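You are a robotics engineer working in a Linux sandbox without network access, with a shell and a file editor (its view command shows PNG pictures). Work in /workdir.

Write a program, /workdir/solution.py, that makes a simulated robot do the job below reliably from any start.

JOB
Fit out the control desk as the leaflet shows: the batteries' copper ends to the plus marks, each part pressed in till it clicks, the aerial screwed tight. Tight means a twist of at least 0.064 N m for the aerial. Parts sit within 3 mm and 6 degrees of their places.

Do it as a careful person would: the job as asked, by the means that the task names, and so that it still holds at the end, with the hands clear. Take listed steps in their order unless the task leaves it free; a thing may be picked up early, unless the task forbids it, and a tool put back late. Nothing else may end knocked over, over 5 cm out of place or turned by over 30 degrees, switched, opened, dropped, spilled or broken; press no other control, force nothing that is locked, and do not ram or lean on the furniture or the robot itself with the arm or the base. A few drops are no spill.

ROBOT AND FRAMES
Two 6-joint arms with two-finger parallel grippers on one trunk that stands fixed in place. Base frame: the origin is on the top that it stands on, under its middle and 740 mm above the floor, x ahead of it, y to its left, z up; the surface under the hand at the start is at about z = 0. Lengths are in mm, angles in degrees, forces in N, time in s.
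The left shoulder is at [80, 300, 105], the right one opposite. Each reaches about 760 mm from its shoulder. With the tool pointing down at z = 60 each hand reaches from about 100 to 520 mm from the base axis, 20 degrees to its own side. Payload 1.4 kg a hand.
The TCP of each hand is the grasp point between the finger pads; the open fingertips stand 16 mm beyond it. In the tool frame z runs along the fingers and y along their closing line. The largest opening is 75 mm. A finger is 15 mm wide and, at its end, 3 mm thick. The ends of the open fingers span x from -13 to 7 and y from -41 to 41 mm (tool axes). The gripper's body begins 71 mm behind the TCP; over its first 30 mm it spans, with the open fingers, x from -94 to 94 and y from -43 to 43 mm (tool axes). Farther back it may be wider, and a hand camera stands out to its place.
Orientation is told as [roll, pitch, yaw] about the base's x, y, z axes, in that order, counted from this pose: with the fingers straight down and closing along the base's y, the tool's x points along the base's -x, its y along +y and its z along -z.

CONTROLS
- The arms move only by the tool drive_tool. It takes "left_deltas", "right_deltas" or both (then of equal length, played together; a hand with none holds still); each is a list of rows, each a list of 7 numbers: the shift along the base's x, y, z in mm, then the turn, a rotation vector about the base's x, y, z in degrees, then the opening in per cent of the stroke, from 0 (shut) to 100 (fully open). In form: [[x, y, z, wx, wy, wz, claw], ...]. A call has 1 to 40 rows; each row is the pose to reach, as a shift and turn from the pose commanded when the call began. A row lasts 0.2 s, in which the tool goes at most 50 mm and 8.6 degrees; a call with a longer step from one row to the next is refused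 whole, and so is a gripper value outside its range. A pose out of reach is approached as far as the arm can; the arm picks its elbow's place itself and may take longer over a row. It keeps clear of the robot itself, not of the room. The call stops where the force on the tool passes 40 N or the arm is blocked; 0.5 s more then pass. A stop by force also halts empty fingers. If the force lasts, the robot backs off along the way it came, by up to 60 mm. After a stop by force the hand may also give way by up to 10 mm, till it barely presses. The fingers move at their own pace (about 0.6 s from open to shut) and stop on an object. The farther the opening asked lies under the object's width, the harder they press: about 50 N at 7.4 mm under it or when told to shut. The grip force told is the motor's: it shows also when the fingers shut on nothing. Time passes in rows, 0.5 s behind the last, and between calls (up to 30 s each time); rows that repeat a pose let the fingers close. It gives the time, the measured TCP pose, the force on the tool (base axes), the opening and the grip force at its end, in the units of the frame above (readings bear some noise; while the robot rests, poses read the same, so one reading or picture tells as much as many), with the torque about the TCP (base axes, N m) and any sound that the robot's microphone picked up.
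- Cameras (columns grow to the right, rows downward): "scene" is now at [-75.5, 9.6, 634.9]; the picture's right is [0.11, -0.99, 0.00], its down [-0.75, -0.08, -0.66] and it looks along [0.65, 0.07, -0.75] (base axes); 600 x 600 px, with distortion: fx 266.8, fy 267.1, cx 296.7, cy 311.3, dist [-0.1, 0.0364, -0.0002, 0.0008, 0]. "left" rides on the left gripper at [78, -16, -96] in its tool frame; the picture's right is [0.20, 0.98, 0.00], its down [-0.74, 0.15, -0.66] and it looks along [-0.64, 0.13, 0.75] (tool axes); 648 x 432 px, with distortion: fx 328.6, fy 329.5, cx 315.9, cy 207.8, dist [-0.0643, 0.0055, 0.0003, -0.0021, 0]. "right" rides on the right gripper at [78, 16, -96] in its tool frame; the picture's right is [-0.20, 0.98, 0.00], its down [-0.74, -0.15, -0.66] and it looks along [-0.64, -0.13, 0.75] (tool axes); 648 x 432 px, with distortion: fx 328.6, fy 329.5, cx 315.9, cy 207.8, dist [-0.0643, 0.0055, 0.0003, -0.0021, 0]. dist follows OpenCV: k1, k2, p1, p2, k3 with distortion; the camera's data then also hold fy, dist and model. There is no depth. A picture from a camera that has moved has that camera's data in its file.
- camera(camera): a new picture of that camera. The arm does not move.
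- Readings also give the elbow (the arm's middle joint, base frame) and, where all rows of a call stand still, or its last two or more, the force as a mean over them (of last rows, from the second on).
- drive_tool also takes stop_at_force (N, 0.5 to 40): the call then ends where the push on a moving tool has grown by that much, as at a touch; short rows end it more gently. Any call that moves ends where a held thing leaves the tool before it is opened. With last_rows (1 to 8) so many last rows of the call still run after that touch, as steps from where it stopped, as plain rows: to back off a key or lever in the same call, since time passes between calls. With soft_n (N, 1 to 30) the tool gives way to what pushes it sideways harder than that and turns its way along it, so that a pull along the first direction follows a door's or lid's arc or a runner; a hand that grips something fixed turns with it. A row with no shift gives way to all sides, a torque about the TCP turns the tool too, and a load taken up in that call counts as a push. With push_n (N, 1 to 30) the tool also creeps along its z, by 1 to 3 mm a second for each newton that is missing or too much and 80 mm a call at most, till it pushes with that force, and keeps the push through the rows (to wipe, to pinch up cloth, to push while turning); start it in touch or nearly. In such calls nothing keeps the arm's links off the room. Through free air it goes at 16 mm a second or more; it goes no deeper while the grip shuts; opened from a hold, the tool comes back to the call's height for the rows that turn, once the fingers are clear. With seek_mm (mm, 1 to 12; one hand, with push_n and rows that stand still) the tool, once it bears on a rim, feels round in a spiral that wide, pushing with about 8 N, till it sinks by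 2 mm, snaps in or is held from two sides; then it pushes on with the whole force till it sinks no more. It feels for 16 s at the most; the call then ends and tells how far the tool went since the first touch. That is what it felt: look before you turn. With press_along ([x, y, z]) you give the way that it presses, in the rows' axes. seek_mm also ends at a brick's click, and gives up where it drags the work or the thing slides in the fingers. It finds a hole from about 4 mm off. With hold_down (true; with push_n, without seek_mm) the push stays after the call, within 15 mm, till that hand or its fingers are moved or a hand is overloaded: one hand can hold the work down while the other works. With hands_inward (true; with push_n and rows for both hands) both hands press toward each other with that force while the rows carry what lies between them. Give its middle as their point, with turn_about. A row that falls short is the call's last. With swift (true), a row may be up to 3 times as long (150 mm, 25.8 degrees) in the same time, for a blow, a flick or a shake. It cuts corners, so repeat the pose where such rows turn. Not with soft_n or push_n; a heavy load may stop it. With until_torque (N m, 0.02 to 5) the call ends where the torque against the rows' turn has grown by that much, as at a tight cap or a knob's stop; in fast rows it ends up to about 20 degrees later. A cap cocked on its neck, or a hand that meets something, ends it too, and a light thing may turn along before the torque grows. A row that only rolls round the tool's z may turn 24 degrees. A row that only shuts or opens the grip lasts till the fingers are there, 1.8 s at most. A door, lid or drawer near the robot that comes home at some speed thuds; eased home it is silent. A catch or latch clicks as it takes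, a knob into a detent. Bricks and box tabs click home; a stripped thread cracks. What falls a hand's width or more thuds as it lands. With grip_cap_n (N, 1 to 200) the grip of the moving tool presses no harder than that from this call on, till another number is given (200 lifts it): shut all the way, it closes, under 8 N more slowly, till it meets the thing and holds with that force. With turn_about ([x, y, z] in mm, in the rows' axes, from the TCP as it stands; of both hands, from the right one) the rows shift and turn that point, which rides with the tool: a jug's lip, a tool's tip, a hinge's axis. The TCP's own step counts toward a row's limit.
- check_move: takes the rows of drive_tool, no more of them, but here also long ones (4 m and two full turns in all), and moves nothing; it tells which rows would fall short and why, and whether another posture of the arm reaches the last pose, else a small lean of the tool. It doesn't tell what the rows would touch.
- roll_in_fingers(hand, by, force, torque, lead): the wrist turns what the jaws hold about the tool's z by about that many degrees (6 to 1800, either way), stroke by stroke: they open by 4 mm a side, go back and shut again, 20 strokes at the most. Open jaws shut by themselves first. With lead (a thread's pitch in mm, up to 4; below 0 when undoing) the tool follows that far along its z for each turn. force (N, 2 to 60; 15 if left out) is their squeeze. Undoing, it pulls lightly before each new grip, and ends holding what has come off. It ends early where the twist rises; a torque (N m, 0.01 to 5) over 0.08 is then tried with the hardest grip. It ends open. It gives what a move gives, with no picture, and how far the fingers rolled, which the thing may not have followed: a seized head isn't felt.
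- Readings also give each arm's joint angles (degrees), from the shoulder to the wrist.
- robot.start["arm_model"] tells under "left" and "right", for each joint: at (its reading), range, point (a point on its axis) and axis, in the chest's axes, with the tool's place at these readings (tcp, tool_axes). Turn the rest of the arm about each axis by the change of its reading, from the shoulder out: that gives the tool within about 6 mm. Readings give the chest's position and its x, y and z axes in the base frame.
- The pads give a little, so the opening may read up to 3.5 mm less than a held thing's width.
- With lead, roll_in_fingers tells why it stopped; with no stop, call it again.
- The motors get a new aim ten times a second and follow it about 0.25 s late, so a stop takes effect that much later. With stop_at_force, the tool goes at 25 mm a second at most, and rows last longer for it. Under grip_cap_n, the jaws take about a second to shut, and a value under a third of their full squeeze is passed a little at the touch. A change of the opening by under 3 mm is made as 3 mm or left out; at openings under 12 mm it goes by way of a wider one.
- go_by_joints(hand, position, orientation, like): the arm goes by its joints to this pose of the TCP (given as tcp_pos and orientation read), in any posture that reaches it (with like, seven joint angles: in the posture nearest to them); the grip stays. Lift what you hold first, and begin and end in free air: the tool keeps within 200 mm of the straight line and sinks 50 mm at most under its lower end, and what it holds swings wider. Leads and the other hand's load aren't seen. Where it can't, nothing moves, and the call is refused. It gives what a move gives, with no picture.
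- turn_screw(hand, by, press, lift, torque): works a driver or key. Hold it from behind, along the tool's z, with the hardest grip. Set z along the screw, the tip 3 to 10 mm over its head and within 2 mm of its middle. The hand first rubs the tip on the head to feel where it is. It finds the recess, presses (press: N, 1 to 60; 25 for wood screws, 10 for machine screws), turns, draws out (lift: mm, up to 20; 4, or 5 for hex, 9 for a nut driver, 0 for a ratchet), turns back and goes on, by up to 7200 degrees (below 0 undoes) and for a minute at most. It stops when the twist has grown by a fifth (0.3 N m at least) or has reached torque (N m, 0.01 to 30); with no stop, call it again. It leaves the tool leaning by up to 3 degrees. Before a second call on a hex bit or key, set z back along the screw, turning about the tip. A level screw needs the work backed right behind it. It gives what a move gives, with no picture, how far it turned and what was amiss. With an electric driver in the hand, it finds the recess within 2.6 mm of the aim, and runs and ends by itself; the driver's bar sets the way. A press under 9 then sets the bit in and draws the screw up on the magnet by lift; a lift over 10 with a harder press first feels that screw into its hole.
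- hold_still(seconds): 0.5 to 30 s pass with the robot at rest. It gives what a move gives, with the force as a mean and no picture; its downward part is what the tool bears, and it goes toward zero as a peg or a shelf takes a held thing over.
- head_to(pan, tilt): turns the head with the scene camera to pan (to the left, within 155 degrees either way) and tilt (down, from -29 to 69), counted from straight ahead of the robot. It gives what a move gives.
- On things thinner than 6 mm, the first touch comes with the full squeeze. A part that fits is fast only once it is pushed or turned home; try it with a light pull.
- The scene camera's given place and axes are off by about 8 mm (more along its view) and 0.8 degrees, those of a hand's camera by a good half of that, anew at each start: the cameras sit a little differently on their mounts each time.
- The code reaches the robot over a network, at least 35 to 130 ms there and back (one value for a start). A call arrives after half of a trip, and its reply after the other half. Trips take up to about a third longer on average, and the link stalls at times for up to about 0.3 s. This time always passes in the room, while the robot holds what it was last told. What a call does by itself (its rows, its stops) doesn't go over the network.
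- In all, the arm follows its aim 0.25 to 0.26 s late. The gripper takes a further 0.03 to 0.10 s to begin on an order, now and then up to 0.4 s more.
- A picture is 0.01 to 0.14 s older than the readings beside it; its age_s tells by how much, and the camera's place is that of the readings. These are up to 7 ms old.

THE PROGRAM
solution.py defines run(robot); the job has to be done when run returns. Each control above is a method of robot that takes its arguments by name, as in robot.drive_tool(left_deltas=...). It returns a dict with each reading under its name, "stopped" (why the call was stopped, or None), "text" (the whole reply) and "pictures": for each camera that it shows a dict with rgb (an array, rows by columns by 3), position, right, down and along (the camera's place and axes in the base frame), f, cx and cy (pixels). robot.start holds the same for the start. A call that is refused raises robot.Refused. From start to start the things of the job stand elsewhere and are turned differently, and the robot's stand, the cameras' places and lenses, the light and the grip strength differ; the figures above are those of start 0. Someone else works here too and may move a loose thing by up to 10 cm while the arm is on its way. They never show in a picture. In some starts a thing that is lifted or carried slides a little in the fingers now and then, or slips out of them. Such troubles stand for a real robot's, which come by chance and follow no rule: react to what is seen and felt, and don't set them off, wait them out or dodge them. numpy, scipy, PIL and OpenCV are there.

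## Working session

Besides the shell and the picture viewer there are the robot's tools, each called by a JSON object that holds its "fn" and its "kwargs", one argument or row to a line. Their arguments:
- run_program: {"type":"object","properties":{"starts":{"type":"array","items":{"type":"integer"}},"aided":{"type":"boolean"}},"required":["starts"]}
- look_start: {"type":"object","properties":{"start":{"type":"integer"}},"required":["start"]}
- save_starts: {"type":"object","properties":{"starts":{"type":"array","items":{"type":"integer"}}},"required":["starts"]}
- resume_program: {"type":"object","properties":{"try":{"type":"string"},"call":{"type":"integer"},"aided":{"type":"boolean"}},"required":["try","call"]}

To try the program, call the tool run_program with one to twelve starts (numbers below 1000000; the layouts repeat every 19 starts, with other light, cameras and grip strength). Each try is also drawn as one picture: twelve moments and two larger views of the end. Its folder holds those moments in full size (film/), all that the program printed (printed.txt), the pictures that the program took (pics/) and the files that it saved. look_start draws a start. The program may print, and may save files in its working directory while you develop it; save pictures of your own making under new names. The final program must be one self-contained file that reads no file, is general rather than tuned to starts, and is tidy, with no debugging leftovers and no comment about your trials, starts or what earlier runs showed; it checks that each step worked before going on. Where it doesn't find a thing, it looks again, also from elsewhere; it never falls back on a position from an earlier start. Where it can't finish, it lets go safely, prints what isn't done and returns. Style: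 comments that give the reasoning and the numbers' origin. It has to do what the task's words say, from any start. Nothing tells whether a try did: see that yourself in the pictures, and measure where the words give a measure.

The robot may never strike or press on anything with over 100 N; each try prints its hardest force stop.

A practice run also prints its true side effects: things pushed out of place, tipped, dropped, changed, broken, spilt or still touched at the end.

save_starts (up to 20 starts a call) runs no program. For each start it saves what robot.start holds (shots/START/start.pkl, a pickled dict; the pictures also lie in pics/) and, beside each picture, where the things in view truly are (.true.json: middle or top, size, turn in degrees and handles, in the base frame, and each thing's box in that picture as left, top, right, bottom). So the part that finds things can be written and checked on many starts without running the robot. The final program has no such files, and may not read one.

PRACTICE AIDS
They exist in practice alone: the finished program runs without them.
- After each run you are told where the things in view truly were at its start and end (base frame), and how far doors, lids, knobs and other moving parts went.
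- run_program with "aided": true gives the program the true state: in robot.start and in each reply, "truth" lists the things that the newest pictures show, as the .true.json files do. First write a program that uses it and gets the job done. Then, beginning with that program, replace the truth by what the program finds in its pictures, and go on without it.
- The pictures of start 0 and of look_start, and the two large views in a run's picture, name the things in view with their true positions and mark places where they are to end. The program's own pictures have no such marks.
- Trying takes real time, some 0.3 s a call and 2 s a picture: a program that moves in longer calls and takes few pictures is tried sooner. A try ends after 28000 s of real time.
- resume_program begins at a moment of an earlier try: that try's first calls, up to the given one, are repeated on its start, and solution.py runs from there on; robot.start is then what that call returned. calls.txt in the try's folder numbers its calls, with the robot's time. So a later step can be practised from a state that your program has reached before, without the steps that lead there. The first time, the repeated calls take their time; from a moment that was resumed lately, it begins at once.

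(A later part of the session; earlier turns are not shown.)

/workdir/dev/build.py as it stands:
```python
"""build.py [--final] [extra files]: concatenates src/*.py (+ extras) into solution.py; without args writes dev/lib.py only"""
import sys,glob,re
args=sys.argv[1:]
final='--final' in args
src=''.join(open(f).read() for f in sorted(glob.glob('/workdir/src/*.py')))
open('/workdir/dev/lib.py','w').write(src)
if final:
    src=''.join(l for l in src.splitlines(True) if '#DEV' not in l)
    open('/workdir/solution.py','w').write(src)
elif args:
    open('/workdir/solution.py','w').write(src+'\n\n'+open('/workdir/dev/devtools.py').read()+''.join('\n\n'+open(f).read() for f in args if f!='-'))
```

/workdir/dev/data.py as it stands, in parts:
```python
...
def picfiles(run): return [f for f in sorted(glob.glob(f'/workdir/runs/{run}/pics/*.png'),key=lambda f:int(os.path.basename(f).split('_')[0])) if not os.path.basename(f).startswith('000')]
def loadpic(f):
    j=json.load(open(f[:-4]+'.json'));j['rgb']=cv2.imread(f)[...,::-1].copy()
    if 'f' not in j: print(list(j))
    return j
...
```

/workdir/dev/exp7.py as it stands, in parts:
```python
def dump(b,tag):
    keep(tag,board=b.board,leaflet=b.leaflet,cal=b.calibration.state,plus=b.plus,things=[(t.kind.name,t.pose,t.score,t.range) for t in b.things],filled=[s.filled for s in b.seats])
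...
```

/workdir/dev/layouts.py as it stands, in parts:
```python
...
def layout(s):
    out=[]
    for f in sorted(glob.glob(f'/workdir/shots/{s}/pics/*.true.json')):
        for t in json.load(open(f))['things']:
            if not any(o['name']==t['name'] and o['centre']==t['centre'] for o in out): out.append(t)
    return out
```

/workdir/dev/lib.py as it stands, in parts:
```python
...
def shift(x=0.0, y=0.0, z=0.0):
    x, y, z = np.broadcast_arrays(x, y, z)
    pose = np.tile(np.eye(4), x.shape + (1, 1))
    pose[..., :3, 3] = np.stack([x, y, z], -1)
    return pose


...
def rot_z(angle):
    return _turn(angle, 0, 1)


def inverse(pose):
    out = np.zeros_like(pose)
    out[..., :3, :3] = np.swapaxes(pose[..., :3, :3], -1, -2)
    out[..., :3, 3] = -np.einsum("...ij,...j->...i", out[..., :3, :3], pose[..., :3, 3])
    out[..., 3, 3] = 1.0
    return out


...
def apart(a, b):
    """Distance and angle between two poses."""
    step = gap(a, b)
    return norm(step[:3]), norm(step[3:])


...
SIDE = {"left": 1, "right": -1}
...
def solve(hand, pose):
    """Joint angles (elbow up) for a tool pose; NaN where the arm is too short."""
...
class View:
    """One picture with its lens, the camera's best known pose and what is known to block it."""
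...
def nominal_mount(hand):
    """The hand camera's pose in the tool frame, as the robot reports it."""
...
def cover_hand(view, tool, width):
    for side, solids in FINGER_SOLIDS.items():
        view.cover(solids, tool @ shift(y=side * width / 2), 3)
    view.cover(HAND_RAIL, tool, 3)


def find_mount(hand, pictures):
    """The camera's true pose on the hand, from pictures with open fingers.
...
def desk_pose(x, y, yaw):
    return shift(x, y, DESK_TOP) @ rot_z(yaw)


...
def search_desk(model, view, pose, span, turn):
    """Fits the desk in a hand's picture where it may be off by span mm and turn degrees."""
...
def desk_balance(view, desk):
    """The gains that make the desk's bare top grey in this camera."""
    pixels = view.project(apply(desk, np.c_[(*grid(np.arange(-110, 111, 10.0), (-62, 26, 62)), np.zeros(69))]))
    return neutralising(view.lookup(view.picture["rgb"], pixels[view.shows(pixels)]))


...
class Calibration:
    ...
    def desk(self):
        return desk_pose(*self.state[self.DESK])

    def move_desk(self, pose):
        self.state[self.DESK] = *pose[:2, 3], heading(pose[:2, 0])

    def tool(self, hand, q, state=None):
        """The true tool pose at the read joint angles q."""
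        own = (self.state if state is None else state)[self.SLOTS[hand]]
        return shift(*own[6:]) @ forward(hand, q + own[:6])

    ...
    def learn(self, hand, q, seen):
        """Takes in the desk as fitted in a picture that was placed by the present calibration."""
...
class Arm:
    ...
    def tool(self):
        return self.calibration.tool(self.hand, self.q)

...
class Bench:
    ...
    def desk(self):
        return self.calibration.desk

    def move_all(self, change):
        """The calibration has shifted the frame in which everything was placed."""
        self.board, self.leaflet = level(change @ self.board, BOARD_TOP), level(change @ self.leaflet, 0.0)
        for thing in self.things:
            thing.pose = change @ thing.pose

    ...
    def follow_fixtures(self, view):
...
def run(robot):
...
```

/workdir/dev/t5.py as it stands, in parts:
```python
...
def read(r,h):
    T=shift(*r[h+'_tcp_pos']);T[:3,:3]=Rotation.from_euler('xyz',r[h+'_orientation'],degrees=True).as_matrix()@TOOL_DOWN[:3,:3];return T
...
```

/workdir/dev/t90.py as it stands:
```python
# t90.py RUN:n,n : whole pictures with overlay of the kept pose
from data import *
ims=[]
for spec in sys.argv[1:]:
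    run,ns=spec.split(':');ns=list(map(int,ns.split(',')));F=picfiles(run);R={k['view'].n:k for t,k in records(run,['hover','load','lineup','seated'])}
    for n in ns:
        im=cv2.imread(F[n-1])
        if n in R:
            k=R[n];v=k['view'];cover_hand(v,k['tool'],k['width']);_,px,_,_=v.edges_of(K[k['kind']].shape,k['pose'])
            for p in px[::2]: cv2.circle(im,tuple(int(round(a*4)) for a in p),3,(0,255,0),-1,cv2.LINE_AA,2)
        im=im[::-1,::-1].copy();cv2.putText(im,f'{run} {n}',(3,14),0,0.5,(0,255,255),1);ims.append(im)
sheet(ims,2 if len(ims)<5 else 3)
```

```bash
cd /workdir; cat src/30_vision.py src/25_colours.py; grep -n -B3 "cover" runs/031_start131/dev.txt | grep "pic\|cover" | cut -c1-120 | head -70;  grep -n -B3 "cover" runs/031_start129/dev.txt | grep "pic\|cover" | cut -c1-120 | head -40
```

```text
# ---------------------------------------------------------------------------
# Pictures, and fitting a model's edges to them
# ---------------------------------------------------------------------------


class View:
    """One picture with its lens, the camera's best known pose and what is known to block it."""

    def __init__(self, picture, pose=None, balance=(1.0, 1.0, 1.0)):
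        self.picture = picture
        self.told = np.eye(4)
        self.told[:3] = np.array([picture[k] for k in ("right", "down", "along", "position")]).T
        self.told[:3, :3] = Rotation.from_matrix(self.told[:3, :3]).as_matrix()
        self.pose = self.told if pose is None else pose
        self.balance = np.array(balance, np.float32)
        self.size = np.array(picture["rgb"].shape[1::-1])
        self.focal = np.array([picture["f"], picture.get("fy", picture["f"])])
        self.centre = np.array([picture["cx"], picture["cy"]])
        self.distortion = np.array(picture.get("dist", np.zeros(5)), float)
        self.blocked = np.zeros(self.size[::-1], np.uint8)  # pixels covered by the hand
        self.blockers = []  # (solids, pose) of other things in the way
        self.likenesses = {}

    @property
    def eye(self):
        return self.pose[:3, 3]

    @cached_property
    def rgb(self):
        """White-balanced, slightly smoothed against grain, and scaled so that the picture's light parts are 1."""
        rgb = cv2.GaussianBlur(self.picture["rgb"].astype(np.float32), (0, 0), 0.7) * self.balance
        return rgb / np.float32(np.percentile(rgb[::8, ::8].max(2), 80))

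    def like(self, colour):
        if colour not in self.likenesses:
            self.likenesses[colour] = likeness(self.rgb, colour)
        return self.likenesses[colour]

    def project(self, points):
        local = (points - self.eye) @ self.pose[:3, :3]
        depth = np.maximum(local[..., 2], 1.0)
        x, y = local[..., 0] / depth, local[..., 1] / depth
        k1, k2, p1, p2, k3 = self.distortion
        r = np.minimum(x * x + y * y, 3.0)  # the polynomial only holds a little way past the corners
        radial = 1 + r * (k1 + r * (k2 + r * k3))
        return np.stack([x * radial + 2 * p1 * x * y + p2 * (r + 2 * x * x),
                         y * radial + 2 * p2 * x * y + p1 * (r + 2 * y * y)], -1) * self.focal + self.centre

    def rays(self, pixels):
        lens = np.array([[self.focal[0], 0, self.centre[0]], [0, self.focal[1], self.centre[1]], [0, 0, 1]])
        flat = cv2.undistortPoints(np.array(pixels, float).reshape(-1, 1, 2), lens, self.distortion)[:, 0]
        return unit(np.c_[flat, np.ones(len(flat))] @ self.pose[:3, :3].T)

    def on_plane(self, pixels, z):
        """Where the pixels' rays meet the level plane at height z."""
        rays = self.rays(pixels)
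        return self.eye + rays * ((z - self.eye[2]) / np.minimum(rays[:, 2], -1e-3))[:, None]

    def lookup(self, image, pixels):
        """The image's values at the nearest pixels."""
        index = np.clip(pixels + 0.5, 0, self.size - 1).astype(np.intp)
        return image[index[..., 1], index[..., 0]]

    def shows(self, pixels):
        """Which pixels lie in the picture and aren't covered by the hand."""
        return ((pixels > 3) & (pixels < self.size - 4)).all(-1) & (self.lookup(self.blocked, pixels) == 0)

    def sees(self, points):
        """Which points are in the picture with nothing known in the way."""
        shown = self.shows(self.project(points))
        for solids, where in self.blockers:
            shown[shown] = ~hidden_by(solids, where, points[shown], self.eye, 0.0)
        return shown

    def cover(self, solids, pose, margin):
        """Marks the solids' outline, grown by margin pixels, as blocked."""
        mask = np.zeros_like(self.blocked)
        for solid in solids:
            outline = self.project(apply(pose, np.r_[solid.corners, solid.samples[::4, 0]]))
            cv2.fillConvexPoly(mask, cv2.convexHull(np.clip(outline, -2000, 2000).round().astype(np.int32)), 1)
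        self.blocked |= cv2.dilate(mask, np.ones((2 * margin + 1,) * 2, np.uint8))

    def edges_of(self, model, pose):
        """The model's edges that should show here: world points, pixels, outward normals and colours."""
        edges = model.edges(apply(inverse(pose), [self.eye])[0])
        points = apply(pose, edges.points)
        pixels = self.project(points)
        along = self.project(apply(pose, edges.points + 0.1 * edges.along)) - pixels
        outward = self.project(apply(pose, edges.points + 0.1 * edges.outward)) - pixels
        normals = unit(along[:, ::-1] * [1, -1])
        normals *= np.where(np.sum(normals * outward, 1) < 0, -1, 1)[:, None]
        shown = self.sees(points)
        return points[shown], pixels[shown], normals[shown], edges.colours[shown]

    def nearest_edges(self, pixels, normals, colours, reach):
        """Along each normal, the offset in pixels to the likeliest edge within reach, and how clear it is."""
        offsets = np.arange(-reach - 2.0, reach + 2.01, 0.5)
        line = pixels[:, None] + normals[:, None] * offsets[:, None]
        sideways = (normals[:, ::-1] * [1, -1])[:, None]
        profile = sum(cv2.remap(self.rgb, (line + k * sideways).astype(np.float32), None, cv2.INTER_LINEAR,
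                                borderMode=cv2.BORDER_REPLICATE) for k in (-1.2, 0, 1.2)) / 3
        change = norm(profile[:, 5:-3] - profile[:, 3:-5])
        contrast = change / np.sqrt(profile[:, 4:-4].mean(2) + 0.05)
        offsets, rank = offsets[4:-4], np.sqrt(contrast)
        for colour in set(colours):
            chosen = colours == colour
            rank[chosen] *= edge_likeness(profile[chosen, :-8], profile[chosen, 8:], colour)
        peak = (change[:, 1:-1] >= change[:, :-2]) & (change[:, 1:-1] >= change[:, 2:])
        best = 1 + np.argmax(rank[:, 1:-1] * peak * np.exp(-0.7 * (offsets[1:-1] / reach) ** 2), 1)
        row = np.arange(len(best))
        a, b, c = change[row, best - 1], change[row, best], change[row, best + 1]
        found = offsets[best] + np.clip(0.25 * (a - c) / np.minimum(a - 2 * b + c, -1e-6), -0.25, 0.25)
        clear = ramp(rank[row, best], 0.10, 0.20) * peak[row, best - 1]
        return found, clear * self.shows(pixels + normals * found[:, None])


def ramp(value, zero, one):
    return np.clip((value - zero) / (one - zero), 0, 1)


def edge_likeness(inside, outside, colour):
    """How well the colours on the two sides of an edge suit the rim of a thing of this colour."""
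    if colour in ("any", "slate"):
        return 1.0
    if colour == "darker":
        return 0.3 + 0.7 * (outside.sum(-1) > inside.sum(-1))
    if colour == "dark":
        return 0.3 + 0.7 * (outside.max(-1) > inside.max(-1)) * ramp(inside.max(-1), 0.8, 0.45)
    own, other = likeness(inside, colour), likeness(outside, colour)
    return 0.3 + 0.7 * ramp(own - other, 0.0, 0.5)


class Fit:
    """A fitted pose, the share and the number of its edge points that were found, and its certainty."""

    def __init__(self, pose, share=0.0, count=0.0, information=None):
        self.pose, self.share, self.count, self.information = pose, share, count, information
        self.score, self.view = share, None


EDGE_NOISE = 0.8  # px; more than the scatter, as neighbouring edge points err alike


def fit(model, pose, views, spread, reaches=(6, 3, 2), prior=None):
    """Moves the model until its edges lie on the pictures' edges (robust Gauss-Newton).

    spread: how far the pose may stray from the prior (the starting pose if left out), either
    six standard deviations (shift, turn; base axes) or an information matrix.
    """
    prior = pose if prior is None else prior
    trust = np.diag(1.0 / np.square(spread)) if np.ndim(spread) == 1 else spread
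    result = Fit(pose)
    for reach in reaches:
        slopes, misses, weights = [], [], []
        for view in views:
            points, pixels, normals, colours = view.edges_of(model, pose)
            if len(points) == 0:
                continue
            found, clear = view.nearest_edges(pixels, normals, colours, reach)
            slope = np.stack([np.sum((view.project(points + 0.1 * axis) - pixels) * normals, 1) / 0.1
                              for axis in np.eye(3)], 1)
            slopes.append(np.c_[slope, np.radians(np.cross(points - pose[:3, 3], slope))])
            misses.append(found)
            weights.append(clear)
        if not slopes:
            return Fit(pose)
        slopes, misses, clear = np.concatenate(slopes), np.concatenate(misses), np.concatenate(weights)
        step, pull = np.zeros(6), trust @ gap(pose, prior)
        for scale in np.array([1.0, 0.6, 0.4, 0.25, 0.25]) * reach:
            weights = clear / (1 + ((misses - slopes @ step) / scale) ** 2) ** 2 / EDGE_NOISE**2
            information = slopes.T @ (slopes * weights[:, None])
            step = np.linalg.solve(information + trust, slopes.T @ (weights * misses) + pull)
        pose = nudged(pose, step)
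        count = np.sum(clear * ramp(abs(misses - slopes @ step), 1.2, 0.6))
        result = Fit(pose, count / len(clear), count, information)
    return result


def edge_field(view, blur):
    """At each pixel a vector across the edge there, of nearly unit length where the edge is clear."""
    grey = cv2.GaussianBlur(np.sqrt(view.rgb.mean(2)), (0, 0), blur)
    slope = np.dstack([cv2.Sobel(grey, -1, 1, 0), cv2.Sobel(grey, -1, 0, 1)])
    return slope / (norm(slope)[..., None] + 0.08 / blur)


def edge_scores(view, field, pixels, normals):
    """For stacks of edge pixels: how strongly the picture has edges there that run the same way."""
    return (np.sum(view.lookup(field, pixels) * normals, -1) ** 2 * view.shows(pixels)).sum(-1)


def match_plan(view, image, frame, extent, template, yaws):
    """Slides a template over the image as seen from straight above.

    frame: the level plane that is searched; extent: the ranges of its x and y. template(points, turn) gives
    the weights of points round the thing, which turn takes into its frame. Gives the best pose and its score.
    """
    step = 4.0
    x, y = np.meshgrid(*[np.arange(*span, step) for span in extent], indexing="ij")
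    points = apply(frame, np.c_[x.ravel(), y.ravel(), np.zeros(x.size)])
    plan = (view.lookup(image, view.project(points)) * view.sees(points)).reshape(x.shape).astype(np.float32)
    reach = np.arange(-(len(x) // 2), len(x) // 2 + 1) * step
    around = np.c_[(*grid(reach, reach), np.zeros(len(reach) ** 2))]
    found = []
    for yaw in yaws:
        weights = template(around, rot_z(-yaw)).reshape(len(reach), -1).astype(np.float32)
        match = cv2.filter2D(plan, -1, weights / weights.clip(0).sum(), borderType=cv2.BORDER_CONSTANT)
        found.append((match.max(), x.flat[match.argmax()], y.flat[match.argmax()], yaw))
    score, x, y, yaw = max(found)
    return frame @ shift(x, y) @ rot_z(yaw), score


# ---------------------------------------------------------------------------
# Colours, after a white balance on the desk's top. Hue is what glints and shadows
# change least, so most colours are a band of hue and a least saturation.
# ---------------------------------------------------------------------------

COLOURS = {  # middle hue, half width, saturation from which it begins to count, and counts fully
    "copper": (27, 9, 0.42, 0.58), "orange": (20, 10, 0.30, 0.48), "gold": (46, 9, 0.36, 0.48),
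    "red": (356, 13, 0.25, 0.45), "green": (135, 35, 0.18, 0.35), "blue": (222, 18, 0.36, 0.50),
    "mat": (213, 25, 0.10, 0.18)}


def neutralising(pixels):
    """The gains that make these pixels' middle colour grey."""
    logs = np.log(pixels.reshape(-1, 3) + 4.0)
    return np.exp(np.median(logs[:, 1:2] - logs, 0))


def likeness(rgb, colour):
    """0..1: how much white-balanced pixels look like one of the things' colours."""
    hsv = cv2.cvtColor(np.ascontiguousarray(rgb, np.float32).reshape(1, -1, 3), cv2.COLOR_RGB2HSV)
    hue, saturation, value = np.moveaxis(hsv.reshape(rgb.shape), -1, 0)
    if colour == "dark":
        return ramp(value, 0.52, 0.30) * ramp(saturation, 0.50, 0.30)
    if colour == "dim":  # a dark thing in any light
        return ramp(value, 0.90, 0.60) * ramp(saturation, 0.50, 0.30)
    if colour == "pale":
        return ramp(saturation, 0.24, 0.14) * ramp(value, 0.45, 0.6)
    if colour == "slate":  # the cover: the mat's hue at about half its saturation, or a glint
        return ramp(saturation, 0.28, 0.20) * ramp(rgb[..., 2] - rgb[..., 0], -0.03, 0.03) * ramp(value, 0.25, 0.40)
    middle, half, faint, full = COLOURS[colour]
    return ramp(abs((hue - middle + 180) % 360 - 180), half + 5, half - 2) * ramp(saturation, faint, full) * ramp(value, 0.06, 0.14)
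20:    found battery cover [ 214.1 -147.4   15.4] up [ 0. -0.  1.] 0.53 []
35:    found battery cover [279.8 151.9  26.6] up [ 0. -0.  1.] 0.45 []
40:    found battery cover [220.9 187.1  26.1] up [0. 0. 1.] 0.47 []
100-  #54 pic 15 left
101:    found battery cover [207.9 283.   16.2] up [-0.1  0.   1. ] 0.43 []
269-  #163 pic 35 right
270:    found battery cover [209.  -85.4  20.4] up [ 0. -0.  1.] 0.58 []
276-  #169 pic 37 left
277:    doubt battery cover [209.  -85.4  24.7] 0.39 0.86
278:PLAN battery cover [209.  -85.4  24.7] right 0 4.68 False
281-  #172 pic 38 right
282:    doubt battery cover [209.  -85.4  24.7] 0.41 0.89
283:SETBACK the battery cover isn't as it was last seen
285-  #174 pic 39 right
286:    found battery cover [ 221.  -108.9   22.1] up [-0.  0.  1.] 0.51 []
295-  #183 pic 42 left
296:    found battery cover [230.6 -87.7  19.7] up [ 0. -0.  1.] 0.49 []
298-  #185 pic 43 left
299:PLAN battery cover [ 220.6 -109.1   23.7] left 2 21.01 False
301-  #187 pic 44 left
302:   hover battery cover [ 217.3 -107.7   29.3] moved [7.3 5.3] cost 6.27 score 0.51 rise -4.94
313:SETBACK the fingers missed the battery cover
325-  #208 pic 48 left
326:    found battery cover [387.1 308.6  19.2] up [-0.1  0.   1. ] 0.42 []
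328-  #210 pic 49 left
329:PLAN battery cover [387.1 308.6  25.2] left 7 3.55 False
331-  #212 pic 50 left
332:    doubt battery cover [387.1 308.6  25.2] 0.32 0.82
333:SETBACK the battery cover isn't as it was last seen
341-  #220 pic 53 right
342:    found battery cover [ 382.  -275.8   16. ] up [-0.   0.2  1. ] 0.58 []
345-  #223 pic 54 right
347-  #225 pic 55 right
348:    found battery cover [ 402.5 -276.7   15.4] up [ 0.  -0.2  1. ] 0.92 ['battery cover']
349:PLAN battery cover [ 402.5 -276.7   21.4] right 5 6.11 False
351-  #227 pic 56 right
352:   hover battery cover [ 402.4 -274.9   22.9] moved [2.3 0.6] cost 2.44 score 0.92 rise -6.0
16:    found battery cover [ 236.5 -185.3   29.7] up [ 0. -0.  1.] 0.48 []
22:    found battery cover [520.2  99.5  18.2] up [0.1 0.2 1. ] 0.49 []
41-  #16 pic 7 right
42:    found battery cover [ 375.  -275.7   36.5] up [-0.1 -0.   1. ] 0.61 []
298-  #183 pic 38 left
301:PLAN battery cover [ 375.  -275.7   30.5] right 2 4.27 False
304-  #186 pic 39 right
305:   hover battery cover [ 368.6 -275.8   41. ] moved [14.5 23.5] cost 6.48 score 0.61 rise -5.18
307-  #188 pic 40 right
308:   hover battery cover [ 389.4 -264.3   21.4] moved [30.8 19.6] cost 4.23 score 0.61 rise -6.0
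310-  #190 pic 41 right
311:   hover battery cover [ 381.2 -266.9   34.5] moved [16.1 15.2] cost 5.13 score 0.61 rise -6.0
322:SETBACK the fingers missed the battery cover
325-  #202 pic 42 right
326:    found battery cover [ 392.  -272.5   15.2] up [-0.  0.  1.] 0.89 []
327:PLAN battery cover [ 392.  -272.5   21.2] right 7 4.79 False
329-  #204 pic 43 right
330:   hover battery cover [ 392.7 -271.4   24.1] moved [3.2 0.3] cost 2.07 score 0.89 rise -5.74
```

```bash
cd /workdir/dev; python3 build.py >/dev/null; python3 t90.py 031_start129:39,40,41,43 031_start131:38,44,50,56 026_start131:30
```

```text
Traceback (most recent call last):
  File "/workdir/dev/t90.py", line 5, in <module>
    run,ns=spec.split(':');ns=list(map(int,ns.split(',')));F=picfiles(run);R={k['view'].n:k for t,k in records(run,['hover','load','lineup','seated'])}
                                                                                                       ~~~~~~~^^^^^^^^^^^^^^^^^^^^^^^^^^^^^^^^^^^^^^^^
  File "/workdir/dev/data.py", line 12, in records
    with open(f'/workdir/runs/{run}/keep.pkl','rb') as fh:
         ~~~~^^^^^^^^^^^^^^^^^^^^^^^^^^^^^^^^^^^^^^
FileNotFoundError: [Errno 2] No such file or directory: '/workdir/runs/026_start131/keep.pkl'
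```

View /workdir/v/a.png

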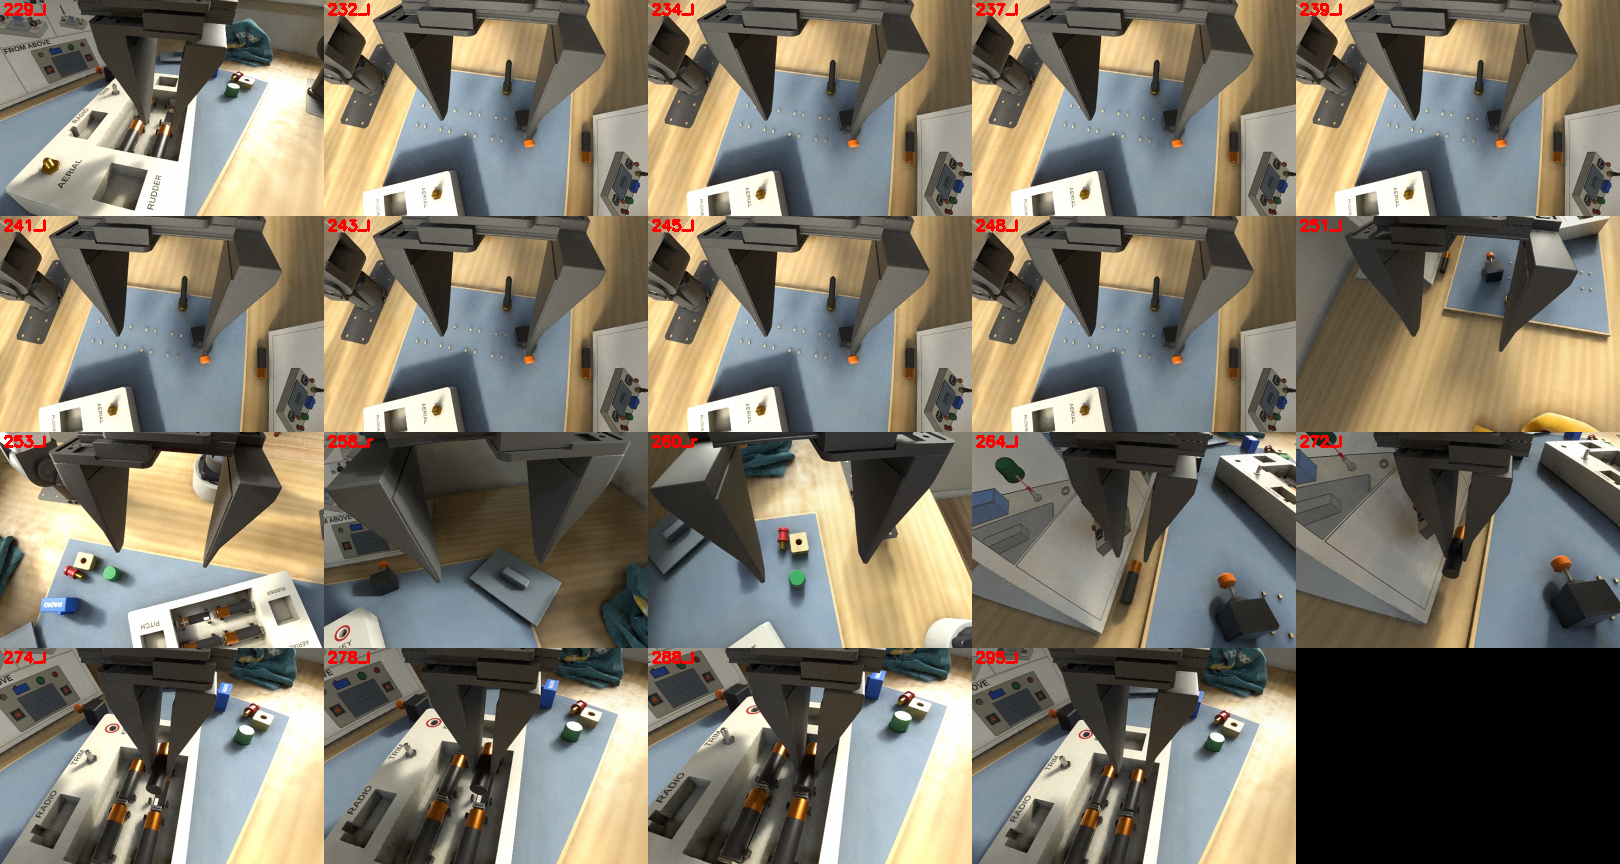

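```bash
cd /workdir/dev; python3 t90.py 031_start129:39,40,41,43 031_start131:38,44,50,56,55
```

```text
(no output)
```

View /workdir/v/a.png

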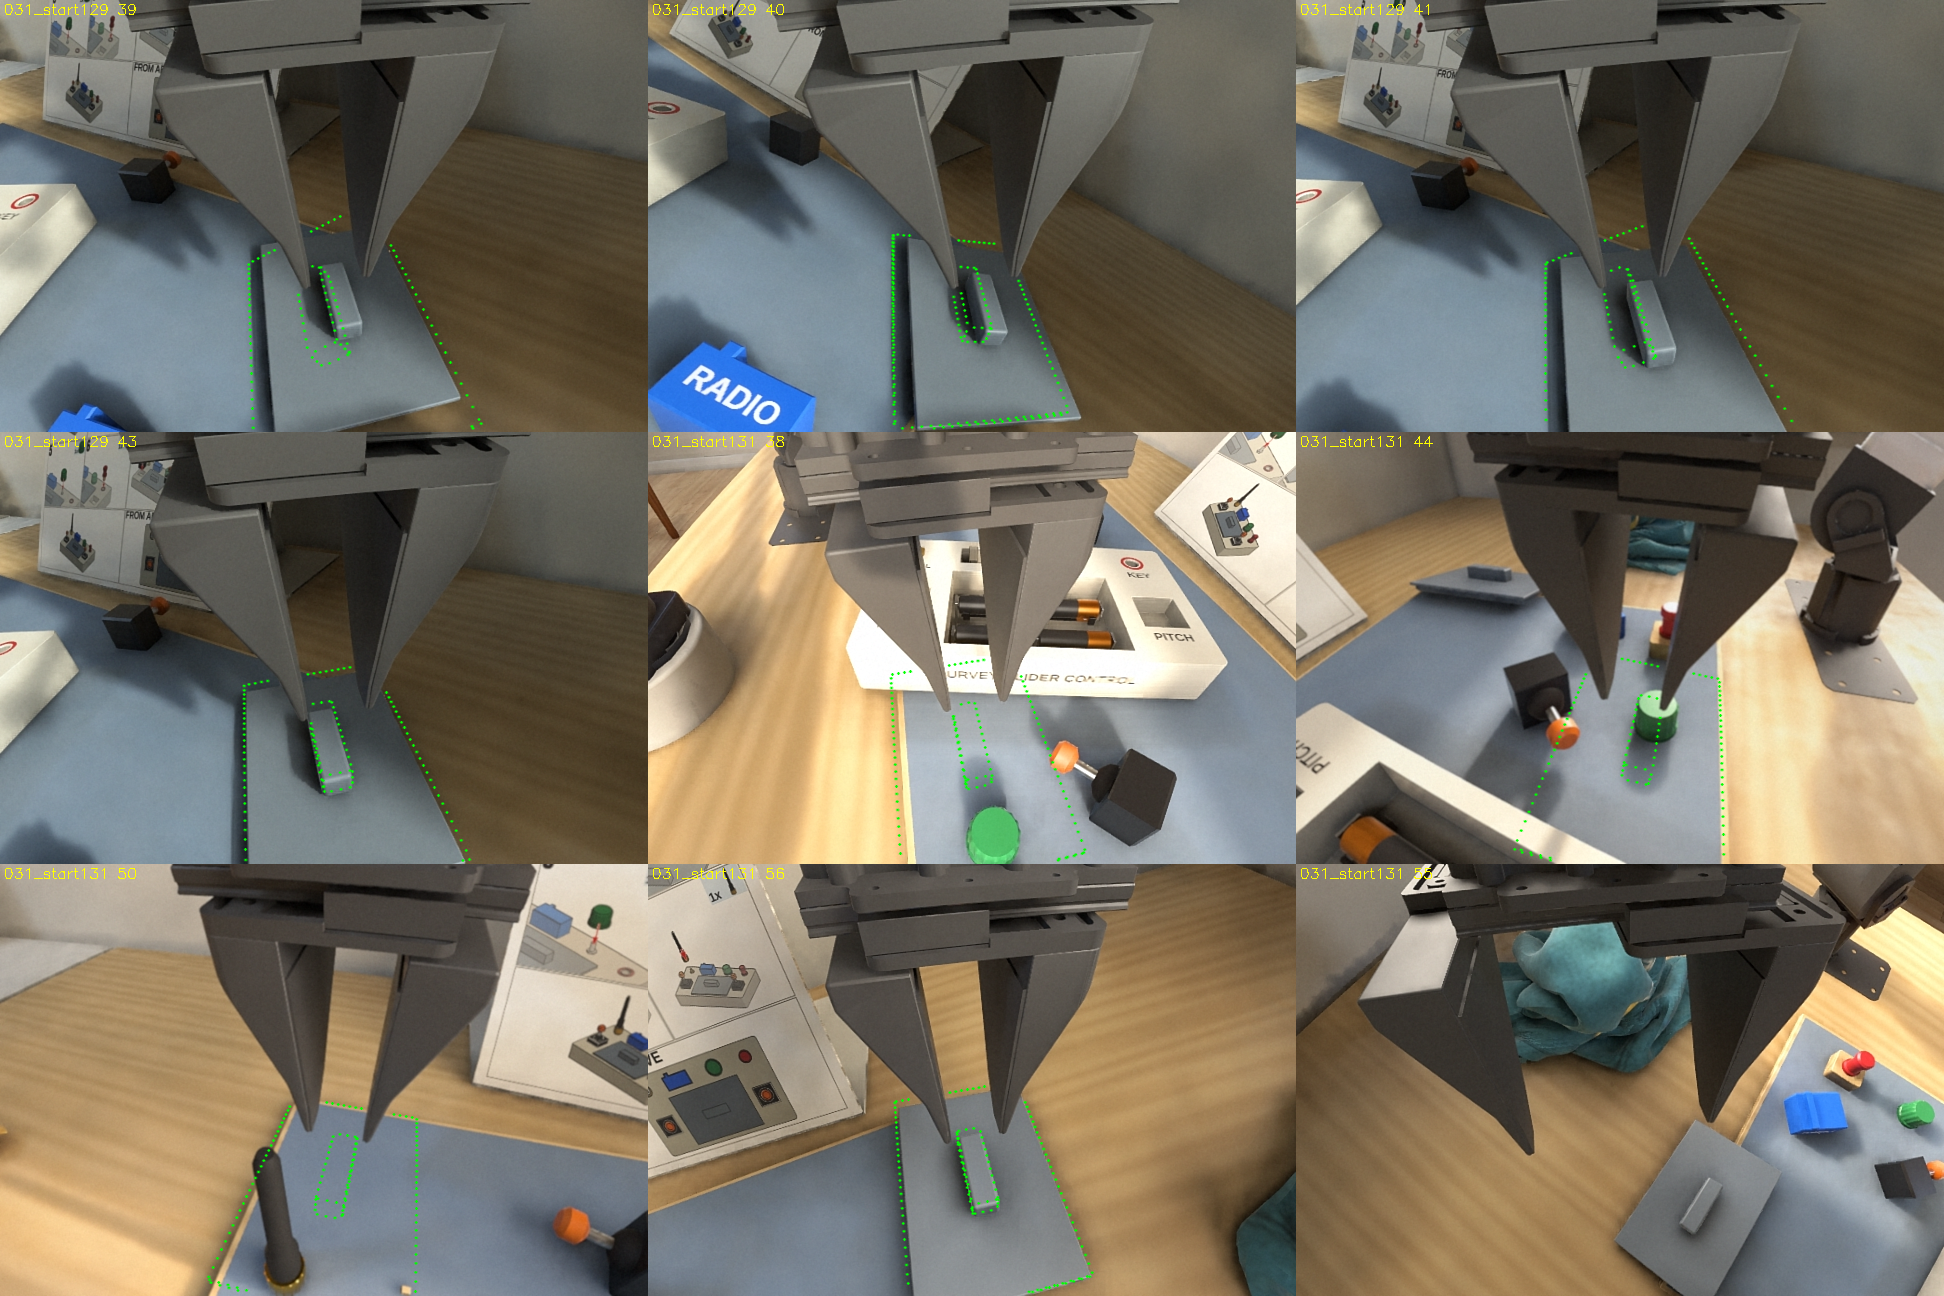

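```bash
cd /workdir/dev; cat layouts.py; cat ../src/40_hand.py | sed -n 1,71p; sed -n 110,159p ../src/45_desk.py; sed -n 1,66p ../src/47_parts.py; ls -d ../runs/0{21,22,23,24,25,26,31}_* | wc -l
```

```text
import json,glob,numpy as np
def layout(s):
    out=[]
    for f in sorted(glob.glob(f'/workdir/shots/{s}/pics/*.true.json')):
        for t in json.load(open(f))['things']:
            if not any(o['name']==t['name'] and o['centre']==t['centre'] for o in out): out.append(t)
    return out


# ---------------------------------------------------------------------------
# The hand as its own camera sees it (tool frame; the right hand is the left's mirror image)
# ---------------------------------------------------------------------------

OPEN = 75.0
TIP = 16.0  # the fingertips lie this far beyond the TCP
FRONT = 6.4  # x of the fingers' flat side, which faces the camera

# A finger's outline as (x, distance from its pad, z), triangulated from pictures at several openings.
FINGER_OUTER = [(FRONT, 2.7, TIP), (FRONT, 7.6, -11.9), (FRONT, 23.7, -50.4)]
FINGER_BACK = [(-4.2, 0.0, TIP), (-19.4, 0.0, -1.7), (-68.3, 3.6, -55.0)]


def nominal_mount(hand):
    """The hand camera's pose in the tool frame, as the robot reports it."""
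    side = SIDE[hand]
    mount = shift(78.2, -16.3 * side, -96.5)
    axes = [[0.2029 * side, 0.9792, 0.0], [-0.7386, 0.153 * side, -0.6568], [-0.6428, 0.1331 * side, 0.7544]]
    mount[:3, :3] = Rotation.from_matrix(np.transpose(axes)).as_matrix()
    return mount


def finger_points(points, side, width):
    return (np.array(points, float) + [0, width / 2, 0]) * [1, side, 1]


def finger_outline(hand):
    """The open fingers' outline: it tells how the camera really sits on its mount."""
    lines = []
    for side in (-1, 1):
        outer, back = finger_points(FINGER_OUTER, side, OPEN), finger_points(FINGER_BACK, side, OPEN)
        for a, b, outward, part in ((outer[0], outer[1], [0, side, 0], 0.8), (outer[1], outer[2], [0, side, 0], 0.85),
                                    (back[0], back[1], [-1, 0, 1], 0.9), (back[1], back[2], [-1, 0, 1], 0.6)):
            lines.append(Edges.line(a + 0.12 * (b - a), a + part * (b - a), outward, "darker", 2.0))
        if side == SIDE[hand]:  # only the finger farther from the camera shows its tip's end
            lines.append(Edges.line(finger_points([(FRONT, 0, TIP)], side, OPEN)[0], back[0], [0, 0, 1], "darker", 1.2, 2.0))
    return Outline(*lines)


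FINGER_SOLIDS = {
    side: [Solid(finger_points(corners, side, 0.0), "dark", 8.0) for corners in (
        [(FRONT, 0, TIP), (FRONT, 0, -12), *FINGER_OUTER[:2], *FINGER_BACK[:2], (-4.2, 2.7, TIP), (-28, 0, -12), (-28, 7.6, -12)],
        [(FRONT, 0, -12), (-28, 0, -12), (-28, 7.6, -12), *FINGER_OUTER[1:], (FRONT, 0, -70), (FRONT, 26, -62),
         (FRONT, 26, -70), (-70, 0, -55), (-70, 24, -55)])]
    for side in (-1, 1)}
HAND_RAIL = [block((-40, 7), (-66, 66), (-72, -59), "dark")]


def cover_hand(view, tool, width):
    for side, solids in FINGER_SOLIDS.items():
        view.cover(solids, tool @ shift(y=side * width / 2), 3)
    view.cover(HAND_RAIL, tool, 3)


def find_mount(hand, pictures):
    """The camera's true pose on the hand, from pictures with open fingers.

    Averaging them blurs the backgrounds away and leaves the fingers sharp.
    """
    view = View(dict(pictures[0], rgb=np.mean([p["rgb"] for p in pictures], 0)), nominal_mount(hand))
    model = finger_outline(hand)
    # Mounts are off by some 4 mm (more along the view) and 0.5 degrees.
    across, along = np.arange(-12, 12.1, 1.2), np.arange(-18, 18.1, 3.0)
    steps = np.stack(grid(across, across, along), 1) @ view.pose[:3, :3].T
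    points, _, normals, _ = view.edges_of(model, np.eye(4))
    scores = edge_scores(view, edge_field(view, 2.0), view.project(points + steps[:, None]), normals)
    fits = [fit(model, shift(*steps[k]), [view], [8, 8, 8, 0.2, 0.2, 0.2], (5, 3, 2, 2)) for k in np.argsort(-scores)[:6]]
    best = max(fits, key=lambda f: f.share)
    return inverse(best.pose) @ view.pose, best.share
class Calibration:
    """A Kalman filter for where the hands truly are, fed by their views of the desk.

    The tool's true pose differs from the read one mainly by a steady offset of each joint,
    plus a small shift of the arm's base. The desk's (x, y, yaw) is estimated along with them.
    """

    SLOTS = {"left": slice(0, 9), "right": slice(9, 18)}
    DESK = slice(18, 21)

    def __init__(self, desk):
        self.state = np.r_[np.zeros(18), desk]
        # The desk's first pose comes from the scene camera, whose place is only known roughly.
        self.cover = np.diag(np.square([1, 1, 1, 2.5, 2.5, 2.5, 4, 4, 2] * 2 + [15, 15, 2]))

    @property
    def desk(self):
        return desk_pose(*self.state[self.DESK])

    def move_desk(self, pose):
        self.state[self.DESK] = *pose[:2, 3], heading(pose[:2, 0])

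    def tool(self, hand, q, state=None):
        """The true tool pose at the read joint angles q."""
        own = (self.state if state is None else state)[self.SLOTS[hand]]
        return shift(*own[6:]) @ forward(hand, q + own[:6])

    def joints(self, hand, tool):
        """The joint angles that are read when the tool truly is at this pose."""
        own = self.state[self.SLOTS[hand]]
        return solve(hand, shift(*-own[6:]) @ tool) - own[:6]

    def learn(self, hand, q, seen):
        """Takes in the desk as fitted in a picture that was placed by the present calibration."""
        tool = self.tool(hand, q)

        def miss(state):
            return gap(tool @ inverse(self.tool(hand, q, state)) @ desk_pose(*state[self.DESK]), seen.pose)

        # Steady offsets explain the readings to about 0.6 mm and 0.15 degrees.
        noise = np.linalg.inv(seen.information + 1e-3 * np.eye(6)) + np.diag(np.square([0.7] * 3 + [0.17] * 3))
        state = self.state
        for _ in range(2):
            now = miss(state)
            slope = np.stack([(now - miss(state + 0.01 * e)) / 0.01 for e in np.eye(21)], 1)
            expected = slope @ self.cover @ slope.T + noise
            innovation = now + slope @ (state - self.state)
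            gain = self.cover @ slope.T @ np.linalg.inv(expected)
            state = self.state + gain @ innovation
        self.state, self.cover = state, self.cover - gain @ slope @ self.cover


# ---------------------------------------------------------------------------
# The parts. Each has its own frame, with z up as it sits on the desk. Outlines were
# fitted to hand-camera pictures from several sides; they are true to about 0.2 mm.
# ---------------------------------------------------------------------------

STILL = np.eye(4)
PAD_X = -1.0  # the middle of the pads near the tips


def grasp(point, yaw, tilt, reach):
    """The tool's pose on a part, closing on point; the tips end reach beyond it."""
    return shift(*point) @ rot_z(yaw) @ rot_y(tilt) @ TOOL_DOWN @ shift(-PAD_X, 0, reach - TIP)


def grasps(points, yaws, tilts, reaches, width):
    return [(grasp(*choice), width) for choice in itertools.product(points, yaws, tilts, reaches)]


def endwise(length, tilts=(0,)):
    """The grasps that take a lying part by its top and its foot."""
    return [(shift(z=length / 2) @ rot_x(90) @ tool, width) for tool, width in grasps([(0, 0, 0)], (0, 180), tilts, (4.0,), length)]


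def spread_out(points, spacing):
    """Some of the points, such that none of the others is farther than spacing from one."""
    chosen, distance = [], norm(points - points.mean(0)) + spacing
    while distance.max() > spacing:
        chosen.append(points[distance.argmax()])
        distance = np.minimum(distance, norm(points - chosen[-1])) if len(chosen) > 1 else norm(points - chosen[0])
    return np.array(chosen)


class Kind:
    """What is known of one kind of part.

    solids: the first has the colour that is looked for first. bulk: its boxes, for keeping clear.
    rests: the ways it can lie on level ground, the usual ones first. steady: which of them to set it down in.
    twins: turns that leave it the same for gripping and fitting.
    holds: (tool pose, width) of the grasps with which it can be fitted. spare: those that only serve to move it.
    held: which edges to go by when it is in the fingers, as for a Shape.
    lip: the height of a foot that isn't part of its outline.
    sight: between which angles to the vertical the camera should look at it for fitting. From low down it can't place the socket.
    """

    def __init__(self, name, solids, bulk, rests, twins, holds, spare=(), creases=False, held=None, lip=0.0, steady=(0, 1),
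                 sight=(0, 60)):
        self.name, self.bulk, self.twins, self.lip, self.sight = name, bulk, np.array(twins), lip, sight
        self.shape, self.held, self.colour = Shape(solids, creases), Shape(solids, **{"creases": creases, **(held or {})}), solids[0].colour
        self.mark = np.concatenate([solid.corners for solid in solids if solid.colour == self.colour])
        self.middle = middle_of(self.shape.corners)
        self.centre = np.average([middle_of(solid.corners) for solid in solids], 0, [solid.volume for solid in solids])  # of mass
        self.rests = [rest @ shift(*-self.middle) for rest in rests]
        self.rests = [shift(z=lip - apply(rest, self.shape.corners)[:, 2].min()) @ rest for rest in self.rests]
        self.steady = [rest for order, rest in enumerate(self.rests) if order in steady]
        self.holds, self.widths = (np.array(column) for column in zip(*holds, *spare))
        self.fitting = len(holds)
        self.rims = np.concatenate([solid.samples[::2, 0] for solid in solids])
        self.skin = spread_out(np.concatenate([solid.samples[:, 0] for solid in solids]), 7.0)
        self.spheres = np.c_[self.skin, np.ones(len(self.skin))]
        self.fill = [(solid.colour, spread_out(0.7 * solid.samples[:, 0] + 0.3 * solid.corners.mean(0), 5.0))
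                     for solid in solids]


def lying(solid):
66
```

```bash
cd /workdir/dev; cat > t95.py <<'EOF'
"""replays calibration offline; saves placed views for all pictures up to the cover's take"""
from data import *
from layouts import layout
import re,multiprocessing as mp
def one(run):
    s=int(run.split('start')[1]);D=f'/workdir/runs/{run}'
    F=picfiles(run);lines=open(D+'/dev.txt').read().split('\n')
    width={'left':75.,'right':75.};W={};tags={};last=None;stop=None;plan=None
    for l in lines:
        m=re.match(r'  #\d+ drive (.) .* t [\d.]+ \[.*\] \[.*\] \[.*\] ([\d.]+)',l)
        if m: width['left' if m[1]=='l' else 'right']=float(m[2])
        m=re.match(r'  #\d+ pic (\d+) (\w+)',l)
        if m: last=int(m[1]);W[last]=(m[2],width.get(m[2]))
        if l.startswith('PLAN'): plan=l.split('[')[0][5:].strip()
        if l.startswith('  desk'): tags[last]='cal'
        if l.startswith('   hover battery cover'): tags[last]='hover'
        if l.startswith('   load') :
            tags[last]='load'
            if plan=='battery cover': break
    bench=Bench(loadpic(D+'/pics/000_scene.png'));cal=bench.calibration;mount={};bal={}
    def q_of(p,h): return solve(h,View(p).told@inverse(nominal_mount(h)))
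    for h in SIDE:
        ns=[n for n in W if tags.get(n)=='cal' and W[n][0]==h];ps=[loadpic(F[n-1]) for n in ns]
        mount[h],_=find_mount(h,[loadpic(D+f'/pics/000_{h}.png'),ps[0]]);first=True
        for p in ps:
            q=q_of(p,h);v=View(p,cal.tool(h,q)@mount[h]);cover_hand(v,cal.tool(h,q),75)
            starts=[(bench.desk,15,2.5)] if not first else [(bench.desk@rot_z(f),39,7.5) for f in (0,180)]
            seen=max((search_desk(bench.outline,v,*st) for st in starts),key=lambda f:f.count)
            if seen.share>.7 and seen.count>100:
                if apart(bench.desk,seen.pose)[1]>90: cal.move_desk(bench.desk@rot_z(180))
                b=bench.desk;cal.learn(h,q,seen);bench.move_all(bench.desk@inverse(b))
                if first: bal[h]=desk_balance(v,seen.pose)
                first=False
    L={t['name']:t for t in layout(s%19)};td=L['control desk'];tc=L['battery cover']
    ch=bench.desk@inverse(desk_pose(*td['centre'][:2],td['yaw']))
    out=[]
    for n,(h,w) in W.items():
        if h=='scene' or tags.get(n)=='load': continue
        p=loadpic(F[n-1]);tool=cal.tool(h,q_of(p,h));v=View(p,tool@mount[h],bal[h]);cover_hand(v,tool,w);bench.follow_fixtures(v)
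        out.append(dict(run=run,n=n,file=F[n-1],tag=tags.get(n),tool=tool,pose=v.pose,bal=bal[h],w=w,board=bench.board,leaflet=bench.leaflet,desk=bench.desk,truth=ch@shift(*tc['centre'])@rot_z(tc['yaw'])))
    return out
if __name__=='__main__':
    runs=[os.path.basename(os.path.dirname(f)) for f in sorted(glob.glob('/workdir/runs/0[23][0-9]_*/dev.txt')) if os.path.basename(os.path.dirname(f))>'021']
    with mp.Pool(2) as P_: R=P_.map(one,runs)
    pickle.dump(sum(R,[]),open('coverviews.pkl','wb'));print(len(runs),len(sum(R,[])))
EOF
time python3 t95.py
```

```text
multiprocessing.pool.RemoteTraceback: 
"""
Traceback (most recent call last):
  File "/workdir/dev/t95.py", line 20, in one
    bench=Bench(loadpic(D+'/pics/000_scene.png'));cal=bench.calibration;mount={};bal={}
  File "/workdir/dev/lib.py", line 1646, in __init__
    log("scene", desk, board_score, desk_score)  #DEV
    ^^^
NameError: name 'log' is not defined
"""

The above exception was the direct cause of the following exception:

Traceback (most recent call last):
  File "/workdir/dev/t95.py", line 44, in <module>
    with mp.Pool(2) as P_: R=P_.map(one,runs)
                             ~~~~~~^^^^^^^^^^
NameError: name 'log' is not defined

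real	0m11.447s
user	0m20.469s
sys	0m0.777s
```

```bash
cd /workdir/dev; cat >> data.py <<'EOF'
import lib as _lib
_lib.log=_lib.keep=lambda *a,**k:None
EOF
time python3 t95.py; cp lib.py lib026.py
```

```text
multiprocessing.pool.RemoteTraceback: 
"""
Traceback (most recent call last):
  File "/workdir/dev/t95.py", line 24, in one
    mount[h],_=find_mount(h,[loadpic(D+f'/pics/000_{h}.png'),ps[0]]);first=True
                                                             ~~^^^
IndexError: list index out of range
"""

The above exception was the direct cause of the following exception:

Traceback (most recent call last):
  File "/workdir/dev/t95.py", line 44, in <module>
    with mp.Pool(2) as P_: R=P_.map(one,runs)
                             ~~~~~~^^^^^^^^^^
IndexError: list index out of range

real	5m32.345s
user	9m33.189s
sys	1m11.816s
```

```bash
cd /workdir/dev; for f in ../runs/0[23][0-9]_*/dev.txt; do echo -n "$(basename $(dirname $f)):$(grep -c '^  desk' $f) "; done; python3 - <<'EOF'
import re
s=open('t95.py').read()
s=s.replace("if __name__","def safe(run):\n    try: return one(run)\n    except Exception as e: print(run,repr(e));return []\nif __name__").replace("P_.map(one,runs)","P_.map(safe,runs,1)")
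open('t95.py','w').write(s)
EOF
time python3 t95.py
```

```text
020_start57:6 020_start58:6 020_start61:6 020_start67:6 020_start68:6 020_start69:6 021_start76:6 021_start77:6 021_start78:6 021_start79:6 021_start80:6 021_start81:6 021_start82:6 021_start83:6 021_start84:6 021_start85:6 021_start86:6 021_start87:6 022_start13:0 022_start4:0 023_start100:6 023_start104:6 023_start105:6 023_start106:6 023_start88:6 023_start89:6 023_start90:6 023_start91:6 023_start92:6 023_start93:6 023_start94:6 023_start97:6 024_start101:6 024_start102:6 024_start103:6 024_start107:6 024_start108:6 024_start109:6 024_start92:6 024_start94:6 024_start95:6 024_start96:6 024_start98:6 024_start99:6 025_start108:6 025_start110:6 025_start111:6 025_start112:6 025_start113:6 025_start114:6 025_start115:6 025_start116:6 025_start117:6 025_start118:6 025_start119:6 025_start120:6 031_start123:6 031_start127:6 031_start129:6 031_start131:6 022_start13 IndexError('list index out of range')
54 1320
real	5m54.734s
user	10m10.919s
sys	1m18.013s
```

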